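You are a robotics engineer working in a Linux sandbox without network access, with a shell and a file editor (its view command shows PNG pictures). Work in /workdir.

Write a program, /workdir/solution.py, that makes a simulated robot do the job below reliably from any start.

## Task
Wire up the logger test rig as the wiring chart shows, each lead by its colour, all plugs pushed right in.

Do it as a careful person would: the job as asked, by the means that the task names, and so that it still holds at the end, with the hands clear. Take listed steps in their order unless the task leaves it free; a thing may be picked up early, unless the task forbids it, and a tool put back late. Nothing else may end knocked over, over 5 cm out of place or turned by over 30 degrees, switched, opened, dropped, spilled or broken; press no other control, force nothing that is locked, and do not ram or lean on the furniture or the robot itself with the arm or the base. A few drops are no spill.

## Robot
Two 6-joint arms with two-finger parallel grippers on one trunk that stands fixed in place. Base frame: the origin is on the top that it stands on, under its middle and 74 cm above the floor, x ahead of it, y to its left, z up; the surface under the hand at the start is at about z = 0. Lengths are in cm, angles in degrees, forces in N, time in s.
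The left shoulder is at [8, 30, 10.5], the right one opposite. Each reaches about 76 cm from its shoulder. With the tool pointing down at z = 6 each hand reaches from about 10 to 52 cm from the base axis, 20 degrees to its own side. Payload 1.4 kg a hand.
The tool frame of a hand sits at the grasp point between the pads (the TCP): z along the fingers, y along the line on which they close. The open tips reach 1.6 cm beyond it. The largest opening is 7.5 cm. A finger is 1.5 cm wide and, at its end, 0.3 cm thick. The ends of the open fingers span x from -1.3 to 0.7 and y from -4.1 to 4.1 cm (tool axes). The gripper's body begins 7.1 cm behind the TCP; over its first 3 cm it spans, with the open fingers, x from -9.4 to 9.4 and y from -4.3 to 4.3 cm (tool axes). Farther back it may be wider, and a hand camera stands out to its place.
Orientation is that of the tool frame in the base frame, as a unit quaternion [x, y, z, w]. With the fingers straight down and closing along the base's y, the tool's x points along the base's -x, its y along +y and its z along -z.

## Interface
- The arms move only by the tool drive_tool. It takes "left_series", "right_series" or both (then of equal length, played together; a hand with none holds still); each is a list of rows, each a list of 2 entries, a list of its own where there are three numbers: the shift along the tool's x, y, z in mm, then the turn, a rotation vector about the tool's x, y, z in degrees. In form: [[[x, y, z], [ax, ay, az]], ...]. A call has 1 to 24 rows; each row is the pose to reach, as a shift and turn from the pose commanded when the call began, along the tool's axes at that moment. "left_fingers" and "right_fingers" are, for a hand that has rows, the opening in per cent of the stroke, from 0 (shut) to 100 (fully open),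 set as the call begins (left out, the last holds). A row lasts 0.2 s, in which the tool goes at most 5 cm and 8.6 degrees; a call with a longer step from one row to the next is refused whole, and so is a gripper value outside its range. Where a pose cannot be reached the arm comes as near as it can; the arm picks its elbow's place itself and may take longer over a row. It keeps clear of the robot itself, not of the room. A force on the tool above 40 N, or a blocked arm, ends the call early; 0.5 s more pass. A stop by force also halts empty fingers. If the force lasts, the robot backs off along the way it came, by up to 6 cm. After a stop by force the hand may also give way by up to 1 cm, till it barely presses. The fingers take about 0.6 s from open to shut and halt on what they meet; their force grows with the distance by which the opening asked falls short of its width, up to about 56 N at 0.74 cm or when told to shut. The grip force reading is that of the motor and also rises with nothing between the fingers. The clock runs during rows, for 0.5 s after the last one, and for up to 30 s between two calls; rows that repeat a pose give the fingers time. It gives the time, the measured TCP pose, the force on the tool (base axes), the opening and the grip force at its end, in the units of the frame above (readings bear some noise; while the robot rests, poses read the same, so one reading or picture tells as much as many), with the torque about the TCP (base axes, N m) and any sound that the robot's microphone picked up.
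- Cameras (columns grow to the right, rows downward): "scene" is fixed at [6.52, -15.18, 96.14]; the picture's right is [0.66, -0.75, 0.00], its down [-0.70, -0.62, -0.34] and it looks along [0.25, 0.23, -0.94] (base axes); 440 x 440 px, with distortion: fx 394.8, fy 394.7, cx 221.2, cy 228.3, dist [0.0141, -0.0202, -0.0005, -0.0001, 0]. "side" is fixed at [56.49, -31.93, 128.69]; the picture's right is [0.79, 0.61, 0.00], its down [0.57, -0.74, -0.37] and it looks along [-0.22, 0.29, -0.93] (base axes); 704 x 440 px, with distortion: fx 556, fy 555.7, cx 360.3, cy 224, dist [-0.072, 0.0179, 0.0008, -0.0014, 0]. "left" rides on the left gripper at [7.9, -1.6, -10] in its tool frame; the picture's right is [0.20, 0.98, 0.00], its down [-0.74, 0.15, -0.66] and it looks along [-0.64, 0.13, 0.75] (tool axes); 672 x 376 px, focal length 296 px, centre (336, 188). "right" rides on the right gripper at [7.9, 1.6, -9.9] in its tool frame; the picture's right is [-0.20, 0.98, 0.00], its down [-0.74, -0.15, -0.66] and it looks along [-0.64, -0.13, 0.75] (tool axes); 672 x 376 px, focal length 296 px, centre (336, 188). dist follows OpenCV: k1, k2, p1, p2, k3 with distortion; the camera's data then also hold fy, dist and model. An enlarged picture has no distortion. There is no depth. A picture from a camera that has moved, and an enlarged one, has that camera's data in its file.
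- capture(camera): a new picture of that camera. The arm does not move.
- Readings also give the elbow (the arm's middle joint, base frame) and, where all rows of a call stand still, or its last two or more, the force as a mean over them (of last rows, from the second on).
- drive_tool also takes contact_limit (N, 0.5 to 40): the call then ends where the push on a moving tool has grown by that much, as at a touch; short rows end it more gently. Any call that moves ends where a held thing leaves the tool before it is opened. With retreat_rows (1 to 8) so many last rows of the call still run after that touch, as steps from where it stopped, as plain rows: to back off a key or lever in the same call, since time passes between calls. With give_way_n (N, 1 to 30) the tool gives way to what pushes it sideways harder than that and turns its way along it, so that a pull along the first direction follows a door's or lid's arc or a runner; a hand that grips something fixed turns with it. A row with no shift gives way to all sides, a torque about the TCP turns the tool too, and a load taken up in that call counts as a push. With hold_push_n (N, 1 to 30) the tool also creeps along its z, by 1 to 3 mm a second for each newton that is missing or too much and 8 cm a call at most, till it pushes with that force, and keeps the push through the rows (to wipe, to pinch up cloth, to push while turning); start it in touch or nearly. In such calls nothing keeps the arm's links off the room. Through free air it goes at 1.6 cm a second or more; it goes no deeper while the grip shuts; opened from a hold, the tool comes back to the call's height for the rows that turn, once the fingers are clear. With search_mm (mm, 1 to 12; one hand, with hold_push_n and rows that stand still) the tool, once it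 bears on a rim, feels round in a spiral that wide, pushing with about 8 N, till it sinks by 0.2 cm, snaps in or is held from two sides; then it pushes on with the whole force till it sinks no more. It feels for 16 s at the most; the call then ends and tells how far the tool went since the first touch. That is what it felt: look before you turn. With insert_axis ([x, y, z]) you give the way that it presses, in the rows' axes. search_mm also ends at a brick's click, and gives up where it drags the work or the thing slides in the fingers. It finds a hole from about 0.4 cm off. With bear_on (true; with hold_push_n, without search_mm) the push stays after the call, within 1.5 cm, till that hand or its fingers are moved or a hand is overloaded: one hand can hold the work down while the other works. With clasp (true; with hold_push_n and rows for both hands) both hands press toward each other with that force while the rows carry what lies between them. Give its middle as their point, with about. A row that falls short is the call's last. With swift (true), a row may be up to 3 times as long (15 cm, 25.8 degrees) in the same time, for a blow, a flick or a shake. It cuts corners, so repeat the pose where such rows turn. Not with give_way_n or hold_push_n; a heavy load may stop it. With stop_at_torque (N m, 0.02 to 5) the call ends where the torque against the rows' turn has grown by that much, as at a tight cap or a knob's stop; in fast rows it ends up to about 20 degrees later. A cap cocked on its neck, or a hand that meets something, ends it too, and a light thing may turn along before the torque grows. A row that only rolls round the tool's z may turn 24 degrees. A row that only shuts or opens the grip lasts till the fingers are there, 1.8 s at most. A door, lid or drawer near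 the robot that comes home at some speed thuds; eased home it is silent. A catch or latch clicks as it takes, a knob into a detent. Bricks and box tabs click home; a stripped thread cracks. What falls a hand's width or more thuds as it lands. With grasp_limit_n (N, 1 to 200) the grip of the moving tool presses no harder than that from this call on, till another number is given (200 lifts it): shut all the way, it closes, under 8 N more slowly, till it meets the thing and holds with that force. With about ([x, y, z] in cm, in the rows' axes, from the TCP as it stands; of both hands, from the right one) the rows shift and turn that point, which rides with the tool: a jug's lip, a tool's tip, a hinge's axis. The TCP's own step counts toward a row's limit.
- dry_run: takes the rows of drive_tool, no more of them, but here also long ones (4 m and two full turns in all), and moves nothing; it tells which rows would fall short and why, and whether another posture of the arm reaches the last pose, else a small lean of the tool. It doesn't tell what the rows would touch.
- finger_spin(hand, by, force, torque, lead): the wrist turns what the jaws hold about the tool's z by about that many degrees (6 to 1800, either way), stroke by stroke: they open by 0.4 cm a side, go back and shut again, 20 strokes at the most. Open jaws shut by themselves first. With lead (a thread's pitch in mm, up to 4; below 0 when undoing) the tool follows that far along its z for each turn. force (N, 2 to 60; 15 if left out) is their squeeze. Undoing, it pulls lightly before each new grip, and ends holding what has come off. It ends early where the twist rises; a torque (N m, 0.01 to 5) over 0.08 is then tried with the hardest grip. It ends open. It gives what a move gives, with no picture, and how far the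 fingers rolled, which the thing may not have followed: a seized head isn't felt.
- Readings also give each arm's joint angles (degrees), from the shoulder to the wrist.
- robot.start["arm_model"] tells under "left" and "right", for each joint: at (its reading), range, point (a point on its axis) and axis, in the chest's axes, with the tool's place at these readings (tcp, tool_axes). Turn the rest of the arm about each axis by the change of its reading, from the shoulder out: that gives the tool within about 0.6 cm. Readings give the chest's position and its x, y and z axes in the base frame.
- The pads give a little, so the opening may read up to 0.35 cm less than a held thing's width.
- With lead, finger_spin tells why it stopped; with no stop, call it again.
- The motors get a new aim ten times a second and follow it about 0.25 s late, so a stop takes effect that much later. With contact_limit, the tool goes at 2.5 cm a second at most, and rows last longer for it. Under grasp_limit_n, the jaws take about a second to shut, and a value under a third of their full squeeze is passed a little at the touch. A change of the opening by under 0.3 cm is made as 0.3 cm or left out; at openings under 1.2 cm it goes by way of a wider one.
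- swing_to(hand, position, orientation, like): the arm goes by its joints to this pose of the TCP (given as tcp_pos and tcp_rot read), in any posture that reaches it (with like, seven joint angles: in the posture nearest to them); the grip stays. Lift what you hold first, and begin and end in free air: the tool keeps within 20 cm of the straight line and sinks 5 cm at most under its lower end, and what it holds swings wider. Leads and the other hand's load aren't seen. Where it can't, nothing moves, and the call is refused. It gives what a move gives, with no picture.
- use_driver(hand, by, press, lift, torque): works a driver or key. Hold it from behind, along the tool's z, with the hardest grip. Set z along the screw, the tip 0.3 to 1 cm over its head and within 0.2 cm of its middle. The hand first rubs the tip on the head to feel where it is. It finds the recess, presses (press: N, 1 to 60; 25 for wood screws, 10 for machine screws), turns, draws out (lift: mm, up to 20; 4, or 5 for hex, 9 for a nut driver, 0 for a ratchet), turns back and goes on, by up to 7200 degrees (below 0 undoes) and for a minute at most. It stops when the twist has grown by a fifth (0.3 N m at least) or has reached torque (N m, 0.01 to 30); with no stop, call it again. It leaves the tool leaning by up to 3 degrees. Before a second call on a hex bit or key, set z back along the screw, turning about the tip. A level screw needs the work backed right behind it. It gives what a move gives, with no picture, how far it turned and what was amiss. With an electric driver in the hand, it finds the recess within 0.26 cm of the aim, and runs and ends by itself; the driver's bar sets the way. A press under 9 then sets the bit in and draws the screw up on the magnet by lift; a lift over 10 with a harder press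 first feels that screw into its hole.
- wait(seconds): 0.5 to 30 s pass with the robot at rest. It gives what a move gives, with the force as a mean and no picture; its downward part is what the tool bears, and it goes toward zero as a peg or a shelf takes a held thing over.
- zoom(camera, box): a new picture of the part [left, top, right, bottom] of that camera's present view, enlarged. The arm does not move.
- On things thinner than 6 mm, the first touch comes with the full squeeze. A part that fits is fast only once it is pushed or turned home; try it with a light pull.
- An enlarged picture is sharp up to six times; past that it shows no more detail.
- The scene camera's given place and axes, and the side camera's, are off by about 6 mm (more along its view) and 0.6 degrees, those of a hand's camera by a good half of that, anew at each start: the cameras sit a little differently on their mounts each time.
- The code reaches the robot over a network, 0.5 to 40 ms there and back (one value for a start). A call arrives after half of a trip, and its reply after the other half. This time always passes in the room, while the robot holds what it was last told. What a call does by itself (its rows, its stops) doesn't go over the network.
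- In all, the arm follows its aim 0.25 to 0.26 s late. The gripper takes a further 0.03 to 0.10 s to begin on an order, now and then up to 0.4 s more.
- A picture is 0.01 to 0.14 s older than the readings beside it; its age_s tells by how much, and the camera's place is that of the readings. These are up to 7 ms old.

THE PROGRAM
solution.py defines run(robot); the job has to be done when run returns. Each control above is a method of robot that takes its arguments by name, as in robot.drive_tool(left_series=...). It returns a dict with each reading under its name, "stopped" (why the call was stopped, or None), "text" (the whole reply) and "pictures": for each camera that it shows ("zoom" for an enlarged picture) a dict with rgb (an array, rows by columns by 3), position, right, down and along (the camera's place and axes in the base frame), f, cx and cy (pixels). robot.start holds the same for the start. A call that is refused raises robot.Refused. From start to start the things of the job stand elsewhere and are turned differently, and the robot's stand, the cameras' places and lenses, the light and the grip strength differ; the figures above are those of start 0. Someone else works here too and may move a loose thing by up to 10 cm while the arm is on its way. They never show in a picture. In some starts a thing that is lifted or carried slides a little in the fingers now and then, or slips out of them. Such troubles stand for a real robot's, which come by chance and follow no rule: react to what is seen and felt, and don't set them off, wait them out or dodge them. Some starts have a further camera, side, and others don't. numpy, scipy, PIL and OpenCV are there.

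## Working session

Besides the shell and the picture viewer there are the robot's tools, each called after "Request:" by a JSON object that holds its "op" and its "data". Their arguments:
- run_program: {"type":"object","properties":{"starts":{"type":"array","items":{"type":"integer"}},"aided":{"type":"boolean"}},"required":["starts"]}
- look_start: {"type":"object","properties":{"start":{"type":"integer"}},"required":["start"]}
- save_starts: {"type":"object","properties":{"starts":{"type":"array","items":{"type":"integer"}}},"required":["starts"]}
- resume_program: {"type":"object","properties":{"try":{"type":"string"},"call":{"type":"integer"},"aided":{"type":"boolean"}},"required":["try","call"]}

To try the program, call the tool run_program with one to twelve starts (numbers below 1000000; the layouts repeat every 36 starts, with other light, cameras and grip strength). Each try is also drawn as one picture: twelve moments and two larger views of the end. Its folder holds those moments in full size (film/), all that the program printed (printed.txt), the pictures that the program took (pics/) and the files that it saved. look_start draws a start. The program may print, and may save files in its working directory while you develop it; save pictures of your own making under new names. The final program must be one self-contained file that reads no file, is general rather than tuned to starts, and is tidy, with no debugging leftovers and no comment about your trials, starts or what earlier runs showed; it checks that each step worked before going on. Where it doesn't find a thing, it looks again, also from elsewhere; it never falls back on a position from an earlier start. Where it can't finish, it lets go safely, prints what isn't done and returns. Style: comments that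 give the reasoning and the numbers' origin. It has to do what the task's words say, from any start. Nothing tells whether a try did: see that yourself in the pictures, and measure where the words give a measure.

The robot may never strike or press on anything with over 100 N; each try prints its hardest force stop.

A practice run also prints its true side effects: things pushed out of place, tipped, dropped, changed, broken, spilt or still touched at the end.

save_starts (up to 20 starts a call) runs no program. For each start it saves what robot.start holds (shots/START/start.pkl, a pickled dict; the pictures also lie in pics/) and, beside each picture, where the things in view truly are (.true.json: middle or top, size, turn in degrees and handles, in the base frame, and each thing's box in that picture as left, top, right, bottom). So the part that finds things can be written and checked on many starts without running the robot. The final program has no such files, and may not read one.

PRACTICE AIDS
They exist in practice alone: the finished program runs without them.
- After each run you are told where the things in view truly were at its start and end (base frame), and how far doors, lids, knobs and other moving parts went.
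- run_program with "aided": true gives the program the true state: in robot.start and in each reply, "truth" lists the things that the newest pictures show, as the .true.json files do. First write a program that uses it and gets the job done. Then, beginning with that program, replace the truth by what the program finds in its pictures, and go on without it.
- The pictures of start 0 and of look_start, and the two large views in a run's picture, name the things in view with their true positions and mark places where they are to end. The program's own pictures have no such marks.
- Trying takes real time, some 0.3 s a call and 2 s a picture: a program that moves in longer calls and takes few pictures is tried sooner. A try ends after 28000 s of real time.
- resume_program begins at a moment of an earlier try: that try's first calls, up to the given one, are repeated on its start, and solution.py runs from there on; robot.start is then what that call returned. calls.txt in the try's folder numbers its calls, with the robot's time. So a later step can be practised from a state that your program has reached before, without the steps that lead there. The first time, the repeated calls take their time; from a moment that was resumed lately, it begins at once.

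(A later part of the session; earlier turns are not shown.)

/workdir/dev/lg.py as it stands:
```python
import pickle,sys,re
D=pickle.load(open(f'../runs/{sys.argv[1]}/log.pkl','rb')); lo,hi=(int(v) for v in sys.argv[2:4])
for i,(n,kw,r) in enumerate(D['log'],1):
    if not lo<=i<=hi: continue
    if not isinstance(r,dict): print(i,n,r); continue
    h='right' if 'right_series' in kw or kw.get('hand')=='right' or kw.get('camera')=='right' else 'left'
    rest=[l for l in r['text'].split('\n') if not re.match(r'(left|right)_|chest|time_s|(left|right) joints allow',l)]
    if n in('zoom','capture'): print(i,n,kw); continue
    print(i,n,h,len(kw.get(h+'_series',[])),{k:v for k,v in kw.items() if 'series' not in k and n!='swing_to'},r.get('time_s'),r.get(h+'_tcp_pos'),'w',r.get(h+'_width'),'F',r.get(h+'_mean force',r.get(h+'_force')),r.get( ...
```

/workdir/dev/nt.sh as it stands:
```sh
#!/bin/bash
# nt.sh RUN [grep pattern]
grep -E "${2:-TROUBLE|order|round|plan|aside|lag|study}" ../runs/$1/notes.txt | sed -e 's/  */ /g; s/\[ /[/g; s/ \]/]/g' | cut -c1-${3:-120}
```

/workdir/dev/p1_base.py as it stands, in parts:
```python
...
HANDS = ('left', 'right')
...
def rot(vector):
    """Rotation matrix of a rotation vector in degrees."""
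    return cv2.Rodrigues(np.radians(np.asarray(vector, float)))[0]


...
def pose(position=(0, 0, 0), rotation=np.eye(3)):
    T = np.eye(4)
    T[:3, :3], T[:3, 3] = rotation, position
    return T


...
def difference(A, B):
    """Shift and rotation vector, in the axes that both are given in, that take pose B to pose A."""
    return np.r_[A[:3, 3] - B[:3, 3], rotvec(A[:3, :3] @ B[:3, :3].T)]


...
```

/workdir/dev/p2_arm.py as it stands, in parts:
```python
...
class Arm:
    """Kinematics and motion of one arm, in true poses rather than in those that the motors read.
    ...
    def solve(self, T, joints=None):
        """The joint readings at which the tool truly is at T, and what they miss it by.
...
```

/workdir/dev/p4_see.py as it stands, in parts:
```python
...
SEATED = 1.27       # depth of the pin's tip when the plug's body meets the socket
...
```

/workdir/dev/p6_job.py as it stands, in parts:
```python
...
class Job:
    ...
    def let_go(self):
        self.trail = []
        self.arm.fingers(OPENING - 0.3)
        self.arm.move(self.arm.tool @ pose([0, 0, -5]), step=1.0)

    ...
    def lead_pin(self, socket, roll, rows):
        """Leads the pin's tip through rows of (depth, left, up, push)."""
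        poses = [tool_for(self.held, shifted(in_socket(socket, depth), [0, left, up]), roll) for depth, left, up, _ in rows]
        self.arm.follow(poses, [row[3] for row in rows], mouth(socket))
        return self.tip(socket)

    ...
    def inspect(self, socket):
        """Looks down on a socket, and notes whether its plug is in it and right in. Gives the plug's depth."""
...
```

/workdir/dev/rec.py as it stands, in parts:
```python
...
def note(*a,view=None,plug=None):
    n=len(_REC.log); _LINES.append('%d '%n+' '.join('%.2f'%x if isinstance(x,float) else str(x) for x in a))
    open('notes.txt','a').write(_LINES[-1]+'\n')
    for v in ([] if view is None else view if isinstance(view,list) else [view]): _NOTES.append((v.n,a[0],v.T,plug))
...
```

View /workdir/dev/v/a.png

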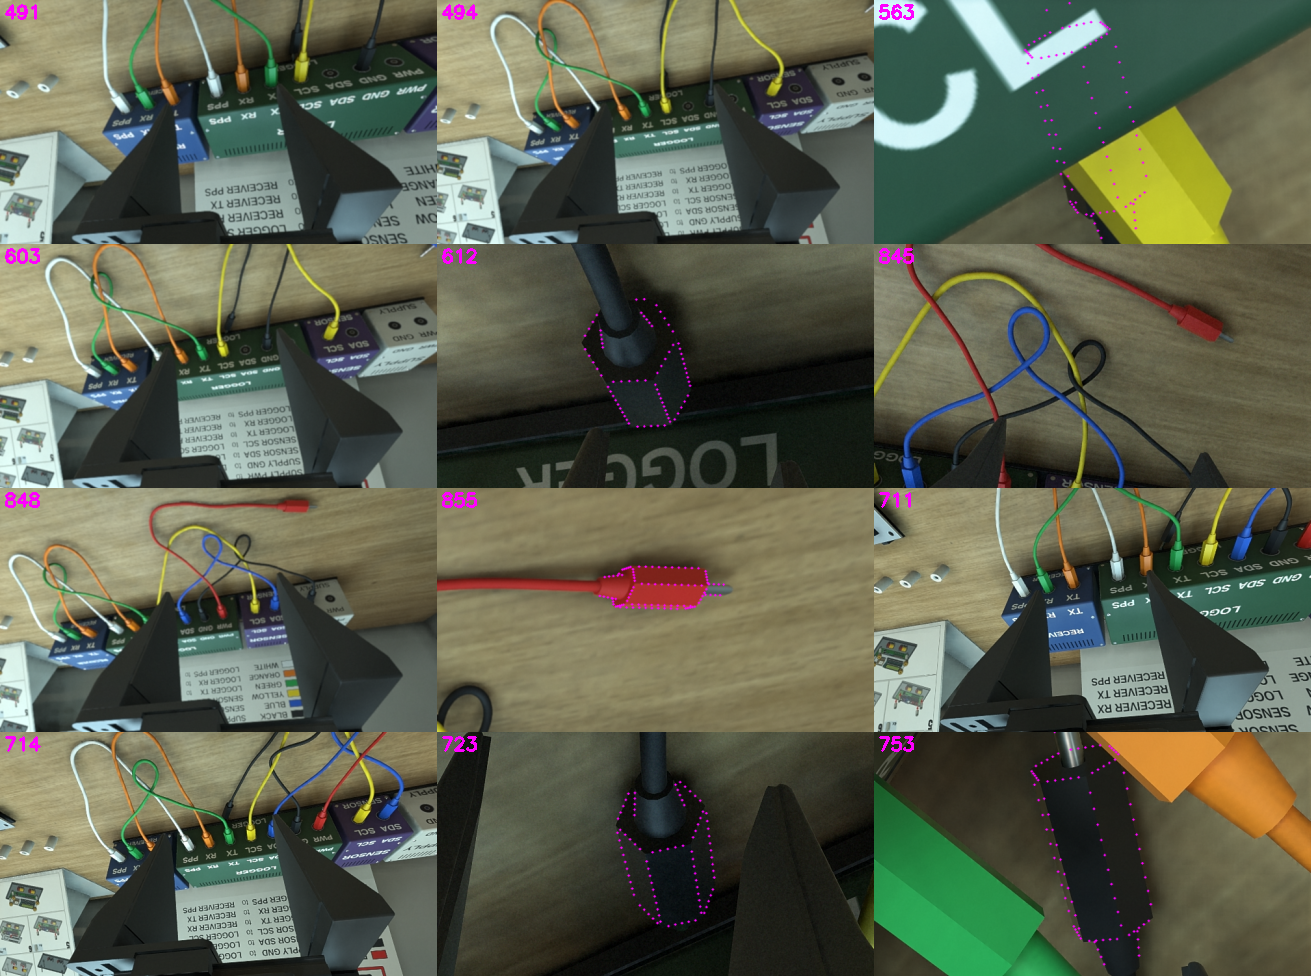

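```bash
cd /workdir/dev && python3 lg.py 019_start3 856 866 j | cut -c1-200; ./nt.sh 019_start3 'perch|way' 135 | awk '($1>=850 && $1<=870)';  python3 lg.py 019_start26 926 939 | cut -c1-130; grep -h "inspect" ../runs/01[79]_*/notes.txt | awk '$(NF-1)>0.55 {c[sprintf("%.2f", int($(NF-2)*50+0.5)/50)]++} END {for (k in c) print k, c[k]}' | sort | tr '\n' ';'; grep -h " push " ../runs/019_start4/notes.txt | head -12;  grep -h " push " ../runs/01[79]_*/notes.txt | grep -c snap; grep -h " in " ../runs/01[79]_*/notes.txt | wc -l
```

```text
856 drive_tool right 16 {'right_fingers': 0.0} 919.1 [24.29, 13.22, 12.31] w 0.0 F [0.4, -0.2, -0.7] [65.1, 18.9, 0.0, 88.3, 35.2, 82.2, -8.3]  
857 drive_tool right 10 {} 921.7 [25.22, 17.62, 4.83] w 0.0 F [-1.4, -2.0, 0.1] [66.2, 31.4, 0.0, 87.6, 23.2, 82.6, -7.3]  
858 drive_tool right 3 {'right_fingers': 34.66666666666667} 923.0 [25.35, 17.79, 4.89] w 2.59 F [-0.37, -1.6, -0.22] [66.2, 31.6, 0.0, 87.1, 23.2, 82.5, -7.4]  
859 zoom {'camera': 'right', 'box': [266, 75, 411, 156]}
860 drive_tool right 2 {} 924.0 [25.35, 17.66, 4.65] w 2.59 F [0.9, 0.2, 0.7] [66.1, 31.6, 0.0, 87.6, 23.0, 82.4, -7.6]  
861 drive_tool right 5 {} 925.5 [25.39, 17.62, 3.42] w 2.59 F [0.1, 0.6, 1.2] [66.1, 32.1, 0.0, 89.9, 19.7, 82.6, -7.2]  
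862 drive_tool right 2 {} 926.5 [25.17, 17.6, 3.3] w 2.59 F [-0.8, -0.9, 0.0] [66.2, 32.3, 0.0, 89.8, 20.1, 82.4, -7.4]  
863 drive_tool right 3 {'right_fingers': 0.0} 927.8 [25.35, 18.12, 4.03] w 0.0 F [-0.26, -1.16, 1.05] [66.2, 32.4, 0.0, 88.3, 20.7, 82.3, -7.4]  
864 drive_tool right 3 {'right_fingers': 30.66666666666667} 929.1 [25.49, 18.07, 3.93] w 2.3 F [0.65, 0.76, 1.45] [66.2, 32.3, 0.0, 88.7, 20.1, 82.7, -7.6]  
865 drive_tool right 7 {} 931.0 [24.99, 15.05, 7.56] w 2.3 F [0.1, 2.1, 0.3] [65.2, 24.2, 0.0, 92.2, 25.4, 82.1, -8.4]  
866 drive_tool right 20 {} 935.6 [27.6, -36.1, 17.25] w 2.3 F [-1.3, 0.0, -1.0] [-15.3, -10.6, 0.0, 102.4, 76.7, 86.8, -14.4]  
855 way 0.00 [0. 0. 0.] [-0.14 -0.58 1.]
859 perch 0.95 1.00 [0.09 -0.05 -0.12 -0.68 0.14 -0.33]
926 zoom {'camera': 'right', 'box': [323, 73, 455, 147]}
927 drive_tool right 2 {} 980.0 [36.49, 5.91, 6.23] w 1.98 F [-1.8, 0.2, 1.8]   ['stops so far: 1']
928 drive_tool right 2 {} 981.0 [36.34, 5.8, 6.08] w 1.96 F [-0.6, 1.8, 5.2]   ['stops so far: 1']
929 drive_tool right 2 {} 981.9 [36.26, 5.76, 5.96] w 1.96 F [0.4, 4.1, 6.7]   ['stops so far: 1']
930 drive_tool right 2 {} 982.8 [36.25, 5.7, 5.89] w 1.94 F [-0.1, 5.5, 8.0]   ['stops so far: 1']
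931 drive_tool right 2 {} 983.8 [36.26, 5.66, 5.8] w 1.94 F [-2.0, 3.4, 8.0]   ['stops so far: 1']
932 drive_tool right 4 {} 985.1 [36.31, 5.84, 5.43] w 1.94 F [-3.6, 3.9, 13.2]   ['stops so far: 1']
933 drive_tool right 2 {} 986.1 [36.3, 5.83, 5.4] w 1.94 F [-3.6, 4.3, 12.7]   ['stops so far: 1']
934 drive_tool right 2 {} 987.0 [36.31, 5.81, 5.4] w 1.94 F [-3.4, 4.4, 11.9]   ['stops so far: 1']
935 drive_tool right 2 {} 988.0 [36.31, 5.81, 5.39] w 1.94 F [-4.5, 4.6, 11.7]   ['stops so far: 1']
936 drive_tool right 2 {} 988.9 [36.34, 5.77, 5.35] w 1.94 F [-4.2, 3.7, 12.8]   ['stops so far: 1']
937 drive_tool right 3 {'right_fingers': 0.0} 990.2 [36.33, 5.05, 4.55] w 0.0 F [-4.15, 3.5, 11.87]   ['stops so far: 1']
938 drive_tool right 3 {'right_fingers': 30.66666666666667} 992.0 [36.45, 6.1, 5.02] w 2.22 F [-3.59, 5.39, 12.28]   ['stops so fa
939 drive_tool right 9 {} 994.3 [36.18, 4.44, 9.53] w 2.3 F [0.3, 0.5, -0.1]   ['stops so far: 1']
0.46 1;1.10 3;1.12 1;1.14 1;1.20 1;1.22 2;1.24 4;1.26 19;1.28 61;1.30 75;1.32 50;1.34 33;1.36 11;1.38 1;1.40 6;1.42 3;1.44 6;73 push 10 [1.14 0.17 0.2 ] 
74 push 13 [1.27 0.19 0.25] 
75 push 15 [1.69 0.21 0.28] snap
126 push 10 [1.17 0.21 0.19] 
127 push 13 [1.28 0.23 0.26] 
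128 push 15 [1.73 0.26 0.3 ] snap
179 push 10 [1.09 0.18 0.22] 
180 push 13 [1.17 0.19 0.25] 
181 push 15 [1.64 0.2  0.29] snap
227 push 10 [1.14 0.11 0.19] 
228 push 13 [1.62 0.15 0.27] snap
279 push 10 [1.12 0.18 0.2 ] 
122
129
```

```bash
cd /workdir/dev && grep "inspect" ../runs/01[79]_*/notes.txt | awk '$(NF-1)>0.55 && $(NF-2)<1.23' | sed 's/.*runs.//'; python3 - <<'EOF'
import glob,re
for f in sorted(glob.glob('../runs/01[79]_*/notes.txt')):
    L=open(f).read().split('\n')
    for i,l in enumerate(L):
        if re.match(r'\d+ in ',l):
            j=i+1
            while ' push ' in L[j]: j+=1
            if not any('snap' in x for x in L[i:j]): print(f[8:19],' | '.join(L[i-1:j+1]))
EOF
```

```text
019_start1/notes.txt:853 inspect LOGGER SCL 1.22 0.84 1.00
019_start26/notes.txt:1198 inspect LOGGER PWR 1.10 0.90 1.00
019_start26/notes.txt:1359 inspect SENSOR SCL 1.19 0.90 1.00
019_start26/notes.txt:1362 inspect LOGGER PWR 1.10 0.92 1.00
019_start26/notes.txt:1368 inspect LOGGER GND 1.22 0.89 0.97
019_start3/notes.txt:945 inspect LOGGER SCL 1.09 0.87 1.00
019_start6/notes.txt:586 inspect SENSOR SDA 1.13 0.91 1.00
019_start6/notes.txt:951 inspect SUPPLY GND 0.45 0.91 0.98
019_start6/notes.txt:976 inspect SENSOR SDA 1.15 0.85 1.00
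017_start17 410 tap SUPPLY GND [ 0.3  -0.12  0.08] | 411 in 0.98 [-0.25  0.13] | 412 push 10 [ 1.23 -0.35  0.11]  | 413 push 13 [ 1.47 -0.45  0.1 ]  | 420 inspect SUPPLY GND 1.30 0.89 0.98
019_start2/ 127 tap RECEIVER RX [0.3  0.02 0.08] 0 | 128 in 0.88 [-0.01  0.14] | 129 push 10 [ 1.06 -0.03  0.21]  | 135 inspect RECEIVER RX 1.26 0.89 1.00
019_start26 119 tap RECEIVER PPS [0.4  0.02 0.03] 0 | 120 in 0.89 [-0.06  0.13] | 121 push 10 [ 1.1  -0.    0.17]  | 127 inspect RECEIVER PPS 1.27 0.90 0.99
019_start6/ 77 tap SUPPLY GND [ 0.43 -0.01  0.09] 0 | 78 in 0.96 [0.   0.18] | 79 push 10 [1.15 0.03 0.24]  | 85 inspect SUPPLY GND 1.50 0.42 0.98
019_start6/ 576 tap SENSOR SDA [0.36 0.03 0.13] [ 0.55 -0.64 -0.12  3.18 -0.67  0.62] | 577 in 0.84 [0.06 0.18] | 578 push 10 [1.08 0.09 0.21]  | 579 push 13 [1.17 0.11 0.26]  | 580 push 15 [1.27 0.11 0.34]  | 586 inspect SENSOR SDA 1.13 0.91 1.00
019_start6/ 883 tap SUPPLY GND [0.43 0.02 0.09] [-0.3  -0.01 -0.12  0.87 -0.07  0.09] | 884 in 0.99 [0.07 0.15] | 885 push 10 [1.19 0.07 0.21]  | 891 inspect SUPPLY GND 1.50 0.39 0.97
019_start6/ 942 tap SUPPLY GND [0.45 0.09 0.09] [-0.13 -1.02 -0.05  2.28 -0.2   0.12] | 943 in 0.97 [0.11 0.16] | 944 push 10 [1.19 0.12 0.21]  | 945 push 13 [1.3  0.21 0.29]  | 951 inspect SUPPLY GND 0.45 0.91 0.98
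```

```bash
cd /workdir/dev && for r in "78 82" "579 583" "884 888" "944 948" "952 962"; do python3 lg.py 019_start6 $r | cut -c1-260; echo; done; ./nt.sh 019_start6 'GND|black|round' | tr '\n' '|'; python3 L.py 019_start6 3 0.65 84,85,88,586,890,891,950,951,970
```

```text
78 drive_tool left 3 {} 90.0 [41.58, 23.69, 6.75] w 1.22 F [-8.6, -1.3, -2.1]   
79 drive_tool left 2 {} 91.2 [41.78, 23.75, 6.87] w 1.22 F [-12.0, -1.6, 1.0]   
80 drive_tool left 2 {} 92.7 [40.92, 23.64, 6.73] w 1.22 F [-0.9, -0.2, -0.1]  stopped in row 2 (left hand): the arm was blocked; the commanded pose is now the measured one ['stops so far: 1', 'stopped in row 2 (left hand): the arm was blocked; the commanded p
81 drive_tool left 3 {'left_fingers': 30.66666666666667} 94.0 [41.69, 23.58, 7.03] w 2.31 F [0.28, -0.43, 0.52]   ['stops so far: 1']
82 drive_tool left 6 {} 95.8 [39.67, 23.65, 11.25] w 2.31 F [0.2, 0.8, -1.6]   ['stops so far: 1']

579 drive_tool left 2 {} 596.6 [42.33, 17.83, 6.65] w 1.22 F [-15.2, 2.0, -2.3]   ['stops so far: 1']
580 drive_tool left 2 {} 597.6 [42.41, 17.84, 6.72] w 1.22 F [-14.7, 0.5, -2.4]   ['stops so far: 1']
581 drive_tool left 2 {} 599.0 [42.3, 17.7, 6.46] w 1.22 F [1.0, -0.4, -2.7]  stopped in row 2 (left hand): the arm was blocked; the commanded pose is now the measured one ['heard: snap', 'stops so far: 2', 'stopped in row 2 (left hand): the arm was blocked; t
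582 drive_tool left 3 {'left_fingers': 30.66666666666667} 600.4 [42.58, 17.63, 6.61] w 2.31 F [0.6, -0.44, 0.25]   ['stops so far: 2']
583 drive_tool left 6 {} 602.1 [39.97, 17.62, 10.71] w 2.31 F [0.0, -0.2, -0.8]   ['stops so far: 2']

884 drive_tool left 3 {} 904.6 [41.79, 23.74, 6.56] w 1.19 F [-9.6, -0.6, -0.3]   ['stops so far: 2']
885 drive_tool left 2 {} 905.6 [42.0, 23.74, 6.65] w 1.19 F [-10.4, -0.7, 1.1]   ['stops so far: 2']
886 drive_tool left 2 {} 907.1 [41.23, 23.69, 6.55] w 1.19 F [-0.7, 0.1, 1.1]  stopped in row 2 (left hand): the arm was blocked; the commanded pose is now the measured one ['stops so far: 3', 'stopped in row 2 (left hand): the arm was blocked; the commanded p
887 drive_tool left 3 {'left_fingers': 30.66666666666667} 908.4 [41.82, 23.57, 6.83] w 2.31 F [0.2, -0.42, 0.88]   ['stops so far: 3']
888 drive_tool left 6 {} 910.2 [39.68, 23.28, 11.13] w 2.31 F [0.6, 0.9, -0.9]   ['stops so far: 3']

944 drive_tool left 2 {} 963.0 [41.66, 23.77, 6.72] w 1.22 F [-10.7, 0.0, 0.9]   ['stops so far: 3']
945 drive_tool left 2 {} 963.9 [41.76, 23.74, 6.78] w 1.22 F [-11.9, 0.9, 0.7]   ['stops so far: 3']
946 drive_tool left 2 {} 965.6 [41.08, 23.71, 6.55] w 1.19 F [0.4, -0.5, -1.6]  stopped in row 2 (left hand): the arm was blocked; the commanded pose is now the measured one ['stops so far: 4', 'stopped in row 2 (left hand): the arm was blocked; the commanded 
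947 drive_tool left 3 {'left_fingers': 30.66666666666667} 966.9 [41.63, 23.61, 6.9] w 2.31 F [0.13, -0.2, 0.38]   ['stops so far: 4']
948 drive_tool left 6 {} 968.7 [38.89, 23.39, 10.93] w 2.31 F [1.5, -0.2, 0.6]   ['stops so far: 4']

952 drive_tool left 9 {'left_fingers': 30.66666666666667} 973.7 [39.58, 23.14, 9.05] w 2.28 F [0.8, 0.1, 1.5]   ['stops so far: 4']
953 drive_tool left 4 {} 975.0 [41.48, 23.32, 6.7] w 2.28 F [0.2, -0.5, 1.2]   ['stops so far: 4']
954 drive_tool left 2 {} 976.0 [41.48, 23.35, 6.72] w 2.28 F [0.9, -0.2, -0.1]   ['stops so far: 4']
955 drive_tool left 2 {} 977.0 [41.05, 23.45, 6.44] w 2.28 F [1.8, 0.1, 0.1]   ['stops so far: 4']
956 drive_tool left 2 {} 977.9 [40.88, 23.35, 6.36] w 2.28 F [0.1, 0.7, 0.2]   ['stops so far: 4']
957 drive_tool left 2 {} 978.9 [40.66, 23.51, 6.19] w 2.28 F [-0.3, -0.2, -0.9]   ['stops so far: 4']
958 drive_tool left 2 {} 979.8 [40.67, 23.38, 6.29] w 2.28 F [-0.4, 0.1, -0.9]   ['stops so far: 4']
959 drive_tool left 3 {'left_fingers': 0.0} 981.1 [40.7, 23.39, 6.34] w 1.22 F [0.25, 0.4, -0.26]   ['stops so far: 4']
960 drive_tool left 3 {} 982.3 [41.38, 23.66, 6.43] w 1.22 F [-13.3, 0.8, -0.1]   ['stops so far: 4']
961 drive_tool left 2 {} 983.2 [41.89, 23.72, 6.49] w 1.22 F [-14.3, 0.2, 0.1]   ['heard: snap', 'stops so far: 4']
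962 drive_tool left 4 {} 984.6 [41.59, 23.48, 6.28] w 1.22 F [-1.5, 0.8, 0.6]   ['stops so far: 4']

31 places {'red': [[-6.0, 20.0], [-8.0, 16.0]], 'black': [[-5.0, -0.0], [-6.0, 3.0]], 'blue': [[-6.0, 29.0], [-6.0, 33.0|34 find black [(1.45, [-6.4, 3.7]), (1.44, [-5.5, -0.2])]|47 study black [-7.71 3.33 0.66] 13.77 0.01 0.87 1.00|47 plan SUPPLY GND left plugging [35. 1.8 0. 0. 2.6] cost 0.00 0.00|77 tap SUPPLY GND [0.43 -0.01 0.09] 0|85 inspect SUPPLY GND 1.50 0.42 0.98|88 inspect SUPPLY GND 1.56 0.34 0.97|91 inspect SUPPLY GND 1.45 0.38 0.96|776 find black [(1.51, [-4.4, 23.1]), (1.34, [-6.2, 1.4])]|788 study black [-7.17 2.28 0.62] -40.36 0.01 0.71 1.00|788 plan LOGGER GND left plugging [35. 2.1 0. 0. 2.05] cost 2.39 2.62|824 tap LOGGER GND [0.39 0.09 0.08] 0|835 inspect LOGGER GND 1.40 0.68 0.97|838 inspect LOGGER GND 1.33 0.83 0.92|841 find black [(1.43, [-4.5, 23.1])]|853 study black [-5.49 22.3 0.58] 40.85 0.02 0.83 1.00|853 plan SUPPLY GND left plugging [35. 1.8 0. -8. 2.6] cost 0.10 0.28|883 tap SUPPLY GND [0.43 0.02 0.09] [-0.3 -0.01 -0.12 0.87 -0.07 0.09]|891 inspect SUPPLY GND 1.50 0.39 0.97|894 inspect SUPPLY GND 1.07 0.32 0.81|897 inspect SUPPLY GND 1.46 0.44 0.97|900 find black [(1.43, [-1.2, 25.9])]|912 study black [-2.31 25.16 0.61] 32.82 0.01 0.84 1.00|912 plan SUPPLY GND left plugging [42. 1.8 0. -8. 2.6] cost 0.20 0.00|942 tap SUPPLY GND [0.45 0.09 0.09] [-0.13 -1.02 -0.05 2.28 -0.2 0.12]|951 inspect SUPPLY GND 0.45 0.91 0.98|967 inspect SUPPLY GND 1.29 0.82 0.99|973 inspect SUPPLY GND 1.29 0.84 0.99|985 inspect LOGGER GND 1.43 0.68 0.97|988 inspect LOGGER GND 1.35 0.86 0.94|1013 round 14|
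```

View /workdir/dev/v/a.png

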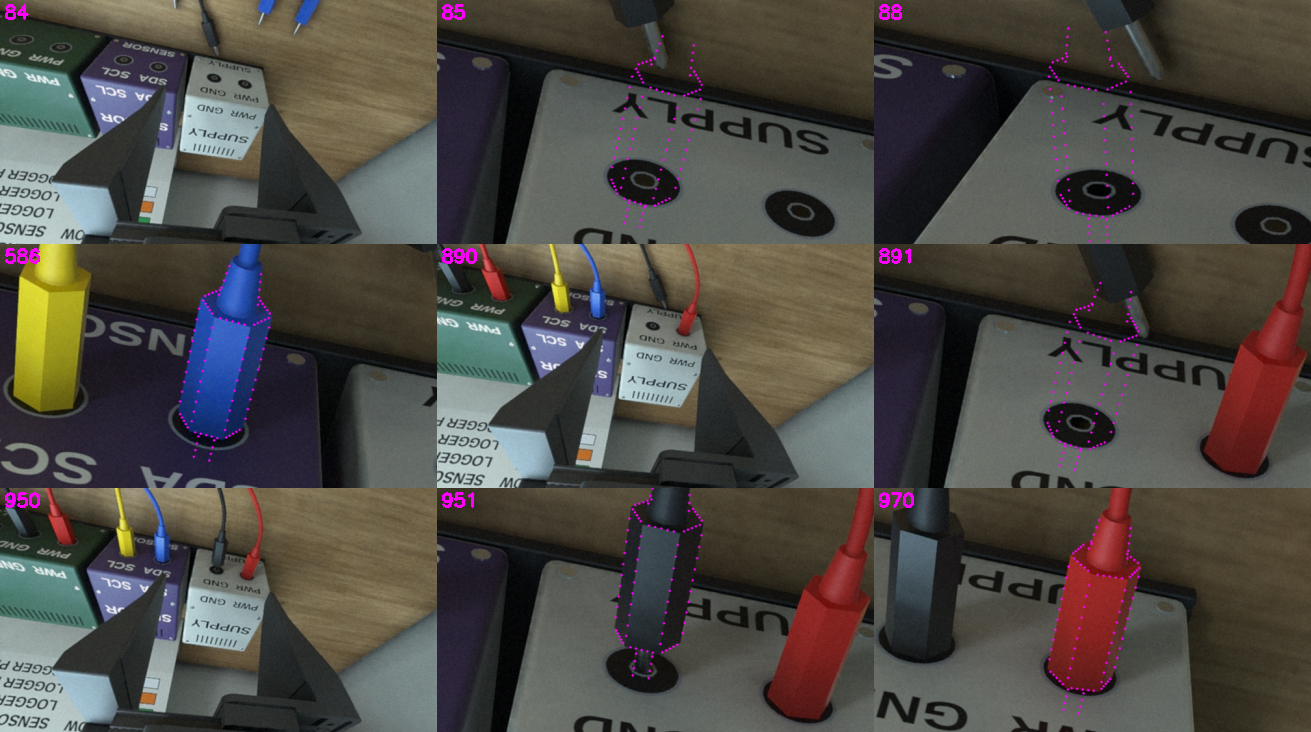

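```bash
cd /workdir/dev && cat > t_blk.py <<'EOF'
from L import *
rows=[]
for d in sorted(glob.glob('../runs/'+sys.argv[1])):
    try: D=pickle.load(open(d+'/log.pkl','rb'))
    except Exception: continue
    def rd(r,h): return pose(r[h+'_tcp_pos'],Rotation.from_quat(r[h+'_tcp_rot']).as_matrix())
    aim={h:rd(D['start'],h) for h in HANDS}; last=dict(aim)
    for i,(n,kw,r) in enumerate(D['log'],1):
        if not isinstance(r,dict): continue
        if n=='swing_to': aim[kw['hand']]=pose(kw['position'],Rotation.from_quat(kw['orientation']).as_matrix())
        if n!='drive_tool': continue
        h='left' if 'left_series' in kw else 'right'; s=kw[h+'_series']
        aim[h]=aim[h]@pose(np.array(s[-1][0])/10,rot(s[-1][1])); m=rd(r,h); stopped=bool(r['stopped'])
        e=difference(aim[h],last[h] if stopped else m)
        if np.linalg.norm(e[:3])>2: rows.append((np.linalg.norm(e[:3]),np.linalg.norm(e[3:]),stopped,r.get('heard',''),len(s),r[h+'_force'][0],np.linalg.norm(difference(m,last[h])[:3]),d[-10:],i))
        if stopped or 'out of reach' in r['text']: aim[h]=m
        last[h]=m
rows.sort(key=lambda r:-r[0])
print(len(rows))
for r in [r for k,r in enumerate(rows) if k<22 or r[2]]: print('%.2f %.1f'%r[:2],*r[2:6],'%.2f'%r[6],*r[7:])
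EOF
python3 t_blk.py '01[679]_*'
```

```text
946
24.33 36.4 False  12 -0.2 0.01 16_start17 814
24.32 36.5 False  12 0.1 0.00 16_start17 1042
24.31 36.5 False  12 0.2 0.00 16_start17 928
21.47 39.8 False  11 0.8 0.00 16_start17 817
21.46 39.7 False  11 -0.3 0.00 16_start17 1045
21.45 39.7 False  11 0.8 0.00 16_start17 931
18.81 39.7 False  11 0.4 0.00 16_start17 820
18.80 39.7 False  11 0.0 0.00 16_start17 1048
18.79 39.7 False  11 0.9 0.00 16_start17 934
17.66 35.8 False  10 -0.6 0.00 16_start17 793
17.66 35.8 False  10 -0.1 0.00 16_start17 796
17.66 35.8 False  10 -0.8 0.00 16_start17 799
17.66 35.8 False  10 -0.3 0.00 16_start17 802
17.66 35.8 False  10 0.0 0.00 16_start17 805
17.66 35.8 False  10 0.1 0.00 16_start17 808
17.66 35.8 False  10 -0.2 0.00 16_start17 811
17.66 35.9 False  10 0.6 0.00 16_start17 907
17.66 35.9 False  10 -0.5 0.00 16_start17 910
17.66 35.9 False  10 -0.1 0.00 16_start17 913
17.66 35.9 False  10 0.0 0.00 16_start17 916
17.66 35.9 False  10 -1.0 0.00 16_start17 919
17.66 35.9 False  10 0.0 0.00 16_start17 922
11.66 21.2 True snap 2 0.1 0.32 17_start17 414
11.43 24.0 True snap 2 1.0 0.32 019_start6 581
10.61 21.5 True snap 2 2.3 0.20 019_start2 130
10.33 20.7 True  2 0.4 0.72 019_start6 946
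10.26 20.4 True snap 2 0.8 0.18 19_start26 122
10.17 21.5 True  2 -0.9 0.88 019_start6 80
9.51 19.6 True  2 -0.7 0.78 019_start6 886
2.79 1.4 True  3 0.4 2.27 19_start26 609
```

```bash
cd /workdir/dev && sed -i 's/if k<22 or r\[2\]/if k<16 or r[2] or k in (30,50,70,100,150,200)/' t_blk.py && python3 t_blk.py '01[79]_*'; python3 - <<'EOF'
from L import *
# joint errors at pushes
D=pickle.load(open('../runs/019_start6/log.pkl','rb')); a=Arm(types.SimpleNamespace(start=D['start']),'left',set())
print(a.limits.T)
def rd(r,h): return pose(r[h+'_tcp_pos'],Rotation.from_quat(r[h+'_tcp_rot']).as_matrix())
aim=rd(D['start'],'left'); a.errors=np.zeros(21)
for i,(n,kw,r) in enumerate(D['log'],1):
    if n=='swing_to' and kw['hand']=='left': aim=pose(kw['position'],Rotation.from_quat(kw['orientation']).as_matrix())
    if n!='drive_tool' or 'left_series' not in kw: continue
    s=kw['left_series']; aim=aim@pose(np.array(s[-1][0])/10,rot(s[-1][1]))
    if i in (78,79,80,579,580,581,885,886,945,946,960,961) or r.get('heard'):
        q=np.array(r['left_joint angles'])[a.JOINTS]; print(i,r['stopped'] is not None,r.get('heard'),a.solve(aim,q)[0]-q,q,r['left_force'][0],r['time_s']-D['log'][i-2][2]['time_s'])
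    if r['stopped']: aim=rd(r,'left')
EOF
```

```text
635
11.72 24.3 False snap 2 -17.4 0.45 017_start0 684
11.66 21.2 True snap 2 0.1 0.32 17_start17 414
11.43 24.0 True snap 2 1.0 0.32 019_start6 581
11.19 23.4 False snap 2 -15.5 0.45 19_start26 771
11.08 23.3 False snap 2 -16.8 0.46 017_start0 578
10.96 22.9 False snap 2 -17.2 0.41 017_start0 431
10.83 22.5 False snap 2 -15.7 0.45 019_start4 389
10.70 22.6 False snap 2 -15.7 0.44 17_start17 726
10.66 22.5 False snap 2 -16.3 0.43 019_start1 534
10.61 21.5 True snap 2 2.3 0.20 019_start2 130
10.53 21.7 False  2 -16.6 0.13 017_start0 683
10.42 22.7 False snap 2 -17.1 0.39 019_start3 476
10.40 21.0 False snap 2 -16.6 0.50 017_start5 74
10.35 18.7 False snap 2 -16.6 0.50 019_start3 910
10.34 22.3 False snap 2 -17.7 0.41 019_start6 829
10.33 20.7 True  2 0.4 0.72 019_start6 946
10.26 20.4 True snap 2 0.8 0.18 19_start26 122
10.17 21.5 True  2 -0.9 0.88 019_start6 80
9.96 20.6 False  2 -14.8 0.07 19_start26 770
9.73 21.2 False snap 2 -14.2 0.44 017_start5 492
9.51 19.6 True  2 -0.7 0.78 019_start6 886
9.37 19.9 False snap 2 -13.9 0.49 019_start6 136
8.88 19.7 False  2 -15.2 0.10 19_start26 664
8.27 18.1 False snap 2 -15.5 0.49 019_start1 329
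7.69 15.7 False  2 -13.2 0.24 17_start17 174
2.79 1.4 True  3 0.4 2.27 19_start26 609
[[-148.  -88.    2.  -88.    2. -118.]
 [ 173.  118.  175.   88.  178.  118.]]
78 False None [-0.66  0.15 -2.49 -8.53  1.04 -0.32] [ 11.7  -1.6 124.8  19.9  97.5  15.2] -8.6 1.2000000000000028
79 False None [ -0.7    0.16  -2.79 -13.48   1.97  -0.17] [ 11.3  -0.6 123.2  21.3  96.9  15. ] -12.0 1.2000000000000028
80 True None [ -0.54   0.37  -2.75 -20.98   3.14  -0.09] [ 11.7  -0.9 122.8  24.1  96.9  15. ] -0.9 1.5
464 False snap [ -1.43  -0.78  -3.23 -13.14   4.31   0.74] [ 26.7   7.3 114.7  23.1 105.9  27.9] -15.6 0.8999999999999773
521 False snap [ -3.09  -0.54  -2.5  -11.66   7.77   1.27] [ 45.5  30.   84.   37.6 115.2  45.8] -16.0 0.8999999999999773
579 False None [ -1.15  -0.37  -3.62 -13.12   3.29   0.7 ] [ 21.6   4.1 118.7  22.1 102.9  23.2] -15.2 0.8999999999999773
580 False None [ -1.1   -0.44  -3.9  -16.15   4.02   0.67] [ 21.4   4.1 118.6  21.9 102.8  23.2] -14.7 1.0
581 True snap [ -1.03  -0.91  -3.94 -18.91   5.     0.37] [ 21.8   4.5 118.5  22.2 103.   23.3] 1.0 1.3999999999999773
639 False snap [ -2.18  -0.07  -3.41 -14.99   6.37   0.37] [ 34.4  15.6 103.5  30.9 108.6  35.4] -16.0 1.0
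707 False snap [ -2.95   0.13  -3.48 -15.18   8.76   0.65] [ 42.4  24.1  92.6  33.1 114.4  42.5] -17.9 1.0
766 False snap [ -0.2   -0.14  -3.84 -14.97   0.73   0.04] [  4.9  -1.7 125.7  17.7  93.4   8.9] -15.7 0.8999999999999773
829 False snap [ -2.59  -0.03  -4.02 -15.75   8.1    0.54] [ 39.1  18.9 100.3  29.9 112.4  39. ] -17.7 1.0
885 False None [ -0.6    0.54  -3.37 -11.7    1.77  -0.21] [ 11.4  -0.4 123.6  20.1  97.3  14.8] -10.4 1.0
886 True None [ -0.69   0.62  -3.05 -18.89   2.94   0.12] [ 11.5  -0.6 123.3  22.6  96.7  14.9] -0.7 1.5
945 False None [ -0.22  -0.58  -3.83 -13.65   1.98   0.03] [ 12.2  -5.5 132.    9.7  98.6  13.7] -11.9 0.8999999999999773
946 True None [ -0.52  -0.45  -3.61 -18.38   1.96  -0.01] [ 12.4  -5.7 131.6  12.2  98.4  13.7] 0.4 1.7000000000000455
960 False None [ -0.63  -0.02  -3.21 -10.13   0.95  -0.12] [ 12.4  -3.7 129.2  14.5  98.8  14.9] -13.3 1.1999999999999318
961 False snap [ -0.77  -0.01  -3.72 -13.74   1.51   0.19] [ 12.1  -2.6 127.9  14.8  98.6  14.8] -14.3 0.900000000000091
```

```bash
cd /workdir/dev && cat > t_push.py <<'EOF'
from L import *
import re
def rd(r,h): return pose(r[h+'_tcp_pos'],Rotation.from_quat(r[h+'_tcp_rot']).as_matrix())
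out=[]
for d in sorted(glob.glob('../runs/'+sys.argv[1])):
    try: D=pickle.load(open(d+'/log.pkl','rb'))
    except Exception: continue
    A={h:Arm(types.SimpleNamespace(start=D['start']),h,set()) for h in HANDS}
    for a in A.values(): a.errors=np.zeros(21)
    aim={h:rd(D['start'],h) for h in HANDS}; info={}; lastq={}
    for i,(n,kw,r) in enumerate(D['log'],1):
        if not isinstance(r,dict): continue
        if n=='swing_to': aim[kw['hand']]=pose(kw['position'],Rotation.from_quat(kw['orientation']).as_matrix())
        if n!='drive_tool': continue
        h='left' if 'left_series' in kw else 'right'; s=kw[h+'_series']
        aim[h]=aim[h]@pose(np.array(s[-1][0])/10,rot(s[-1][1])); q=np.array(r[h+'_joint angles'])[Arm.JOINTS]
        info[i]=(h,aim[h],lastq.get(h) if r['stopped'] else q,r,rd(r,h)); lastq[h]=q
        if r['stopped'] or 'out of reach' in r['text']: aim[h]=rd(r,h)
    L=open(d+'/notes.txt').read().split('\n')
    for k,l in enumerate(L):
        if re.match(r'\d+ in ',l):
            n=int(l.split()[0]); seq=[]
            for m in range(n-2,n+8):
                if m not in info: continue
                h,T,q,r,M=info[m]; e=A[h].solve(T,q)[0]-q
                seq.append((e[3],np.degrees(np.arcsin(M[0,2])),r[h+'_force'][0],r[h+'_force'][2],r.get(h+'_ft_torque')[1]))
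                if r['stopped'] or r.get('heard'): break
            out.append((seq[-1][0],d[-7:],n,L[k-1].split('[')[0].split('tap')[-1],bool(r['stopped']),r.get('heard'),seq))
out.sort(key=lambda o:o[0])
for k,o in enumerate(out):
    if k<12 or o[4] or k%15==0: print(*o[1:6],' '.join('(%.1f t%.1f F%.0f,%.0f M%.2f)'%s for s in o[6][-5:]))
EOF
python3 t_push.py '01[79]_*'
```

```text
_start0 681  SUPPLY PWR  False snap (-3.3 t31.9 F-5,-0 M-0.03) (-8.5 t31.9 F-8,0 M-0.03) (-13.4 t31.4 F-14,0 M-0.04) (-18.1 t31.6 F-17,-0 M0.03) (-19.7 t32.1 F-17,-2 M0.01)
_start0 575  SENSOR SDA  False snap (-4.0 t31.8 F-5,0 M0.00) (-8.6 t32.2 F-10,-1 M0.02) (-13.6 t31.7 F-12,2 M0.09) (-18.0 t31.8 F-14,2 M0.11) (-19.5 t32.8 F-17,-0 M0.04)
start26 768  SUPPLY PWR  False snap (-4.6 t35.4 F-4,0 M0.02) (-9.1 t35.9 F-8,-0 M0.05) (-13.0 t35.7 F-14,1 M0.00) (-17.0 t35.7 F-15,2 M0.14) (-18.9 t36.3 F-16,-2 M0.16)
_start6 577  SENSOR SDA  True snap (-5.0 t37.6 F-7,-2 M0.09) (-8.7 t37.4 F-10,-2 M0.18) (-13.1 t37.1 F-15,-2 M0.13) (-16.2 t37.4 F-15,-2 M0.25) (-18.6 t36.8 F1,-3 M0.13)
_start0 428  SENSOR SCL  False snap (-3.3 t32.9 F-5,-0 M-0.03) (-8.0 t33.1 F-8,-2 M0.06) (-12.6 t32.8 F-11,1 M0.05) (-16.5 t32.9 F-16,-2 M0.02) (-18.2 t33.4 F-17,-1 M-0.02)
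_start6 78  SUPPLY GND  True None (-0.2 t36.7 F-2,-0 M-0.02) (-3.9 t37.3 F-6,-1 M-0.01) (-8.5 t37.6 F-9,-2 M0.09) (-13.5 t36.6 F-12,1 M0.17) (-18.2 t34.6 F-1,-0 M0.10)
_start2 128  RECEIVER RX  True snap (-0.2 t36.4 F-1,0 M0.06) (-4.1 t36.8 F-5,-2 M0.01) (-9.2 t37.0 F-10,0 M0.00) (-13.2 t36.6 F-14,0 M0.03) (-18.0 t36.2 F2,-4 M0.15)
_start4 386  SENSOR SDA  False snap (-3.5 t37.5 F-6,0 M-0.04) (-8.4 t37.9 F-10,0 M0.03) (-12.3 t37.4 F-13,2 M0.01) (-16.3 t37.4 F-16,-0 M0.15) (-18.0 t38.1 F-16,-2 M0.08)
_start1 531  SENSOR SDA  False snap (-4.1 t37.8 F-5,0 M-0.05) (-8.6 t37.9 F-9,-1 M0.06) (-12.2 t37.6 F-14,0 M0.07) (-16.5 t37.7 F-16,-1 M0.06) (-18.0 t38.5 F-16,-1 M0.09)
_start5 226  RECEIVER TX  False snap (0.0 t37.8 F-1,-0 M0.02) (-4.3 t37.3 F-5,0 M0.04) (-9.9 t37.5 F-10,-0 M0.07) (-14.4 t37.3 F-14,1 M0.08) (-17.7 t38.0 F-16,0 M0.05)
_start3 473  SENSOR SCL  False snap (-3.8 t33.8 F-4,-1 M0.02) (-7.6 t34.0 F-9,0 M0.00) (-11.8 t33.3 F-13,3 M0.07) (-16.0 t33.5 F-16,-1 M0.13) (-17.6 t33.9 F-17,-2 M0.09)
start17 723  SENSOR SDA  False snap (-3.3 t36.8 F-6,-0 M-0.02) (-7.8 t37.1 F-9,-1 M0.08) (-11.6 t36.6 F-12,-1 M0.10) (-15.5 t36.6 F-16,0 M0.16) (-17.5 t37.3 F-16,-2 M0.18)
_start4 438  SUPPLY PWR  False snap (-0.3 t37.8 F-1,-1 M0.04) (-4.0 t38.3 F-6,0 M-0.03) (-8.9 t38.5 F-11,0 M0.03) (-13.6 t37.6 F-14,0 M0.03) (-17.1 t38.5 F-13,1 M0.14)
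start26 120  RECEIVER PPS  True snap (-0.5 t41.0 F-1,-1 M0.01) (-3.8 t41.7 F-5,-0 M-0.02) (-9.0 t41.8 F-9,-1 M0.05) (-12.8 t41.6 F-13,0 M0.03) (-16.9 t41.1 F1,-2 M0.08)
_start5 436  SUPPLY GND  False snap (0.5 t32.5 F-1,0 M-0.05) (-3.0 t32.9 F-6,0 M-0.04) (-8.0 t33.0 F-8,-2 M0.02) (-12.7 t32.5 F-14,0 M0.03) (-16.4 t33.2 F-16,0 M-0.01)
_start6 884  SUPPLY GND  True None (2.2 t37.5 F-0,-0 M0.00) (-2.2 t37.7 F-5,-0 M-0.01) (-7.0 t38.0 F-10,-0 M0.08) (-11.7 t37.2 F-10,1 M0.20) (-16.4 t35.3 F-1,1 M0.00)
_start6 943  SUPPLY GND  True None (-0.8 t44.6 F-6,-1 M-0.05) (-4.7 t45.2 F-8,-2 M0.11) (-9.4 t44.2 F-11,1 M0.17) (-13.6 t44.4 F-12,1 M0.25) (-15.9 t42.7 F0,-2 M0.15)
_start5 276  LOGGER RX  False snap (-0.5 t38.1 F2,-1 M0.01) (-3.8 t38.3 F-4,0 M-0.04) (-8.0 t38.8 F-8,-1 M0.07) (-12.5 t38.2 F-13,-0 M0.10) (-15.9 t38.8 F-17,-2 M0.12)
start26 1106  SENSOR SDA  False snap (-0.5 t36.0 F-1,-2 M-0.05) (-3.8 t36.4 F-3,1 M0.06) (-7.8 t36.9 F-9,-1 M0.06) (-11.9 t36.0 F-12,4 M0.08) (-15.4 t36.5 F-15,-0 M0.10)
_start5 712  SENSOR SDA  False snap (0.4 t32.6 F0,-1 M-0.05) (-3.4 t32.6 F-6,0 M-0.04) (-7.6 t33.0 F-9,0 M0.02) (-11.3 t33.0 F-13,0 M-0.01) (-14.7 t33.2 F-15,-3 M0.05)
start26 720  SENSOR SCL  False snap (-0.3 t35.8 F-0,-0 M0.03) (-3.6 t36.0 F-6,0 M-0.03) (-7.9 t36.1 F-9,-1 M0.02) (-11.8 t35.8 F-15,-0 M0.04) (-14.2 t36.4 F-15,-2 M0.10)
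_start4 539  LOGGER RX  False snap (0.3 t34.7 F-1,-1 M-0.01) (-3.6 t34.9 F-5,0 M0.01) (-7.3 t35.2 F-9,-1 M0.06) (-10.5 t34.9 F-13,-2 M0.12) (-13.3 t35.6 F-14,1 M0.02)
_start3 423  LOGGER SCL  False snap (-0.2 t34.0 F-2,-0 M0.00) (-2.9 t34.3 F-5,0 M0.01) (-5.9 t34.5 F-9,-2 M0.02) (-9.0 t34.5 F-13,-1 M-0.01) (-11.5 t34.8 F-18,-2 M0.07)
start17 411  SUPPLY GND  True snap (-2.2 t35.8 F-4,-2 M-0.02) (-4.9 t36.3 F-5,3 M0.12) (-7.2 t36.3 F-11,1 M0.09) (-9.6 t36.5 F-15,0 M0.14) (-10.9 t34.8 F0,-1 M0.00)
```

```bash
cd /workdir/dev && sed -i 's/if k<16 or r\[2\] or k in (30,50,70,100,150,200)/if r[0]>8 and (r[2] or not r[3])/' t_blk.py && python3 t_blk.py '01[79]_*'; python3 - <<'EOF'
import pickle
D=pickle.load(open('../runs/019_start6/log.pkl','rb'))
print(D['log'][79][2]['text'][-420:])
for n in (79,80,885,886,945,946,580,581): print(n,[[round(x,1) for x in r[0]+r[1]] for r in D['log'][n-1][1]['left_series']])
EOF
```

```text
635
11.66 21.2 True snap 2 0.1 0.32 17_start17 414
11.43 24.0 True snap 2 1.0 0.32 019_start6 581
10.61 21.5 True snap 2 2.3 0.20 019_start2 130
10.53 21.7 False  2 -16.6 0.13 017_start0 683
10.33 20.7 True  2 0.4 0.72 019_start6 946
10.26 21.3 False  2 -14.7 0.11 019_start6 580
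10.26 20.4 True snap 2 0.8 0.18 19_start26 122
10.17 21.5 True  2 -0.9 0.88 019_start6 80
9.96 20.6 False  2 -14.8 0.07 19_start26 770
9.86 17.9 False  2 -15.1 0.26 17_start17 413
9.78 20.2 False  2 -15.6 0.11 017_start0 430
9.77 20.9 False  2 -13.9 0.07 017_start0 577
9.69 20.1 False  2 -16.4 0.10 019_start4 388
9.61 20.3 False  2 -16.3 0.14 019_start1 533
9.54 20.7 False  2 -16.2 0.07 019_start6 828
9.51 19.6 True  2 -0.7 0.78 019_start6 886
9.43 19.9 False  2 -15.8 0.11 17_start17 725
9.39 16.8 False  2 -10.9 0.25 019_start3 909
9.35 20.2 False  2 -15.9 0.12 019_start3 475
9.30 19.8 False  2 -14.9 0.16 017_start5 607
9.20 18.2 False  2 -11.9 0.12 019_start6 945
9.13 19.1 False  2 -14.5 0.09 19_start26 1340
9.07 19.0 False  2 -14.0 0.17 19_start26 179
8.98 18.8 False  2 -15.6 0.11 019_start2 80
8.88 19.7 False  2 -15.2 0.10 19_start26 664
8.87 19.4 False  2 -16.6 0.11 019_start6 706
8.82 19.0 False  2 -15.7 0.13 017_start5 491
8.74 18.9 False  2 -15.2 0.16 017_start0 169
8.70 19.1 False  2 -14.2 0.15 017_start0 380
8.68 19.1 False  2 -14.6 0.09 019_start4 180
8.66 17.8 False  2 -15.2 0.13 019_start6 579
8.65 19.3 False  2 -14.0 0.11 019_start1 641
8.51 18.2 False  2 -13.9 0.14 019_start6 827
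8.47 18.5 False  2 -16.2 0.13 017_start0 328
8.46 18.8 False  2 -15.0 0.15 019_start3 373
8.43 18.9 False  2 -15.3 0.14 019_start4 74
8.38 18.4 False  2 -14.3 0.15 017_start0 272
8.36 17.7 False  2 -15.2 0.16 019_start6 638
8.33 18.6 False  2 -15.0 0.17 019_start1 378
8.29 18.0 False  2 -16.3 0.14 019_start3 780
8.27 18.2 False  2 -13.5 0.15 17_start17 783
8.16 17.9 False  2 -13.6 0.16 19_start26 821
8.14 17.0 False  2 -13.6 0.25 017_start5 227
8.12 17.5 False  2 -15.7 0.13 017_start5 660
8.01 16.4 False  2 -13.7 0.25 019_start4 337
.03]
right_width: 7.51
right_gripper_force: 0.0
right_joint angles: [-15.1, -11.1, 0.0, 102.7, 78.5, 89.2, -13.1]
right_elbow: [3.0, -29.19, 36.4]
left joints allow a turn about the tool's z of: [140.0, -100.0]
chest position: [0.01, -0.0, 10.49]
chest axes: [[1.0, 0.0, 0.0], [0.0, 1.0, 0.0], [0.0, 0.0, 1.0]]
stops so far: 1
stopped in row 2 (left hand): the arm was blocked; the commanded pose is now the measured one
79 [[-17.7, -1.9, 4.5, 0.3, -2.8, -0.6], [-25.4, -3.0, 4.7, 0.5, -4.4, -0.9]]
80 [[-14.7, -6.1, 1.2, 0.5, -3.6, -0.3], [-22.4, -7.2, 1.4, 0.6, -5.2, -0.6]]
885 [[-17.8, -2.3, 4.2, -0.0, -2.9, -0.1], [-25.4, -3.4, 4.4, 0.2, -4.5, -0.4]]
886 [[-12.2, -3.1, 2.0, 0.5, -3.1, -0.9], [-19.9, -4.2, 2.2, 0.7, -4.7, -1.2]]
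945 [[-15.5, -5.8, 1.1, 0.4, -3.6, -0.2], [-22.8, -6.7, 1.4, 0.6, -5.0, -0.4]]
946 [[-3.7, -1.8, 0.5, 0.6, -0.9, -0.2], [-11.0, -2.8, 1.2, 0.7, -2.3, -0.5]]
580 [[-9.3, -3.0, 1.0, 0.5, -2.0, -0.6], [-16.6, -4.4, 1.5, 0.7, -3.5, -1.1]]
581 [[-3.6, -3.8, -0.2, 0.1, -1.3, 0.1], [-10.8, -5.2, 0.4, 0.3, -2.7, -0.4]]
```

```bash
cd /workdir/dev && cat > x9.py <<'EOF'


class Done(Exception): pass
def _ph(self, socket, roll):
    arm = self.arm
    left, up = np.clip(self.tip(socket)[1:], -0.15, 0.15)
    def go(name, calls):
        for pushes in calls:
            try:
                depth = min(self.tip(socket)[0] + 0.3, SEATED)
                tip = self.lead_pin(socket, roll, [(depth, left, up, p) for p in pushes])
                note('push', name, pushes, tip, arm.heard, arm.reply[arm.name + '_force'], float(np.linalg.norm(difference(arm.aim, arm.read)[:3])))
            except Trouble as t:
                note('push', name, pushes, self.tip(socket), arm.heard, str(t)[:45]); break
        self.lead_pin(socket, roll, [(SEATED, left, up, 3), (SEATED, left, up, 0)])
    go('single', [[p] for p in (9, 11, 13, 15, 17, 19, 21)])
    go('single2', [[p] for p in (4, 8, 12, 16, 19, 22)])
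    go('double', [[p - 1, p] for p in (5, 10, 13, 15, 17, 19)])
    go('ramp', [[3, 6, 9, 11, 13, 15, 17, 19, 21]])
    go('jab', [[4, 8], [12, 16, 12, 8], [12, 16, 19, 14, 9], [13, 17, 21, 16, 11]])
    go('still', [[4, 8], [12], [12, 12, 12, 12], [14], [14, 14, 14, 14], [16], [16, 16, 16, 16]])
    self.let_go(); self.inspect(socket)
    raise Done
Job.push_home = _ph
EOF
./build.sh p1_base.py p2_arm.py p3_rig.py p4_see.py p5_grip.py p6_job.py x9.py rec.py
```

```text
(no output)
```

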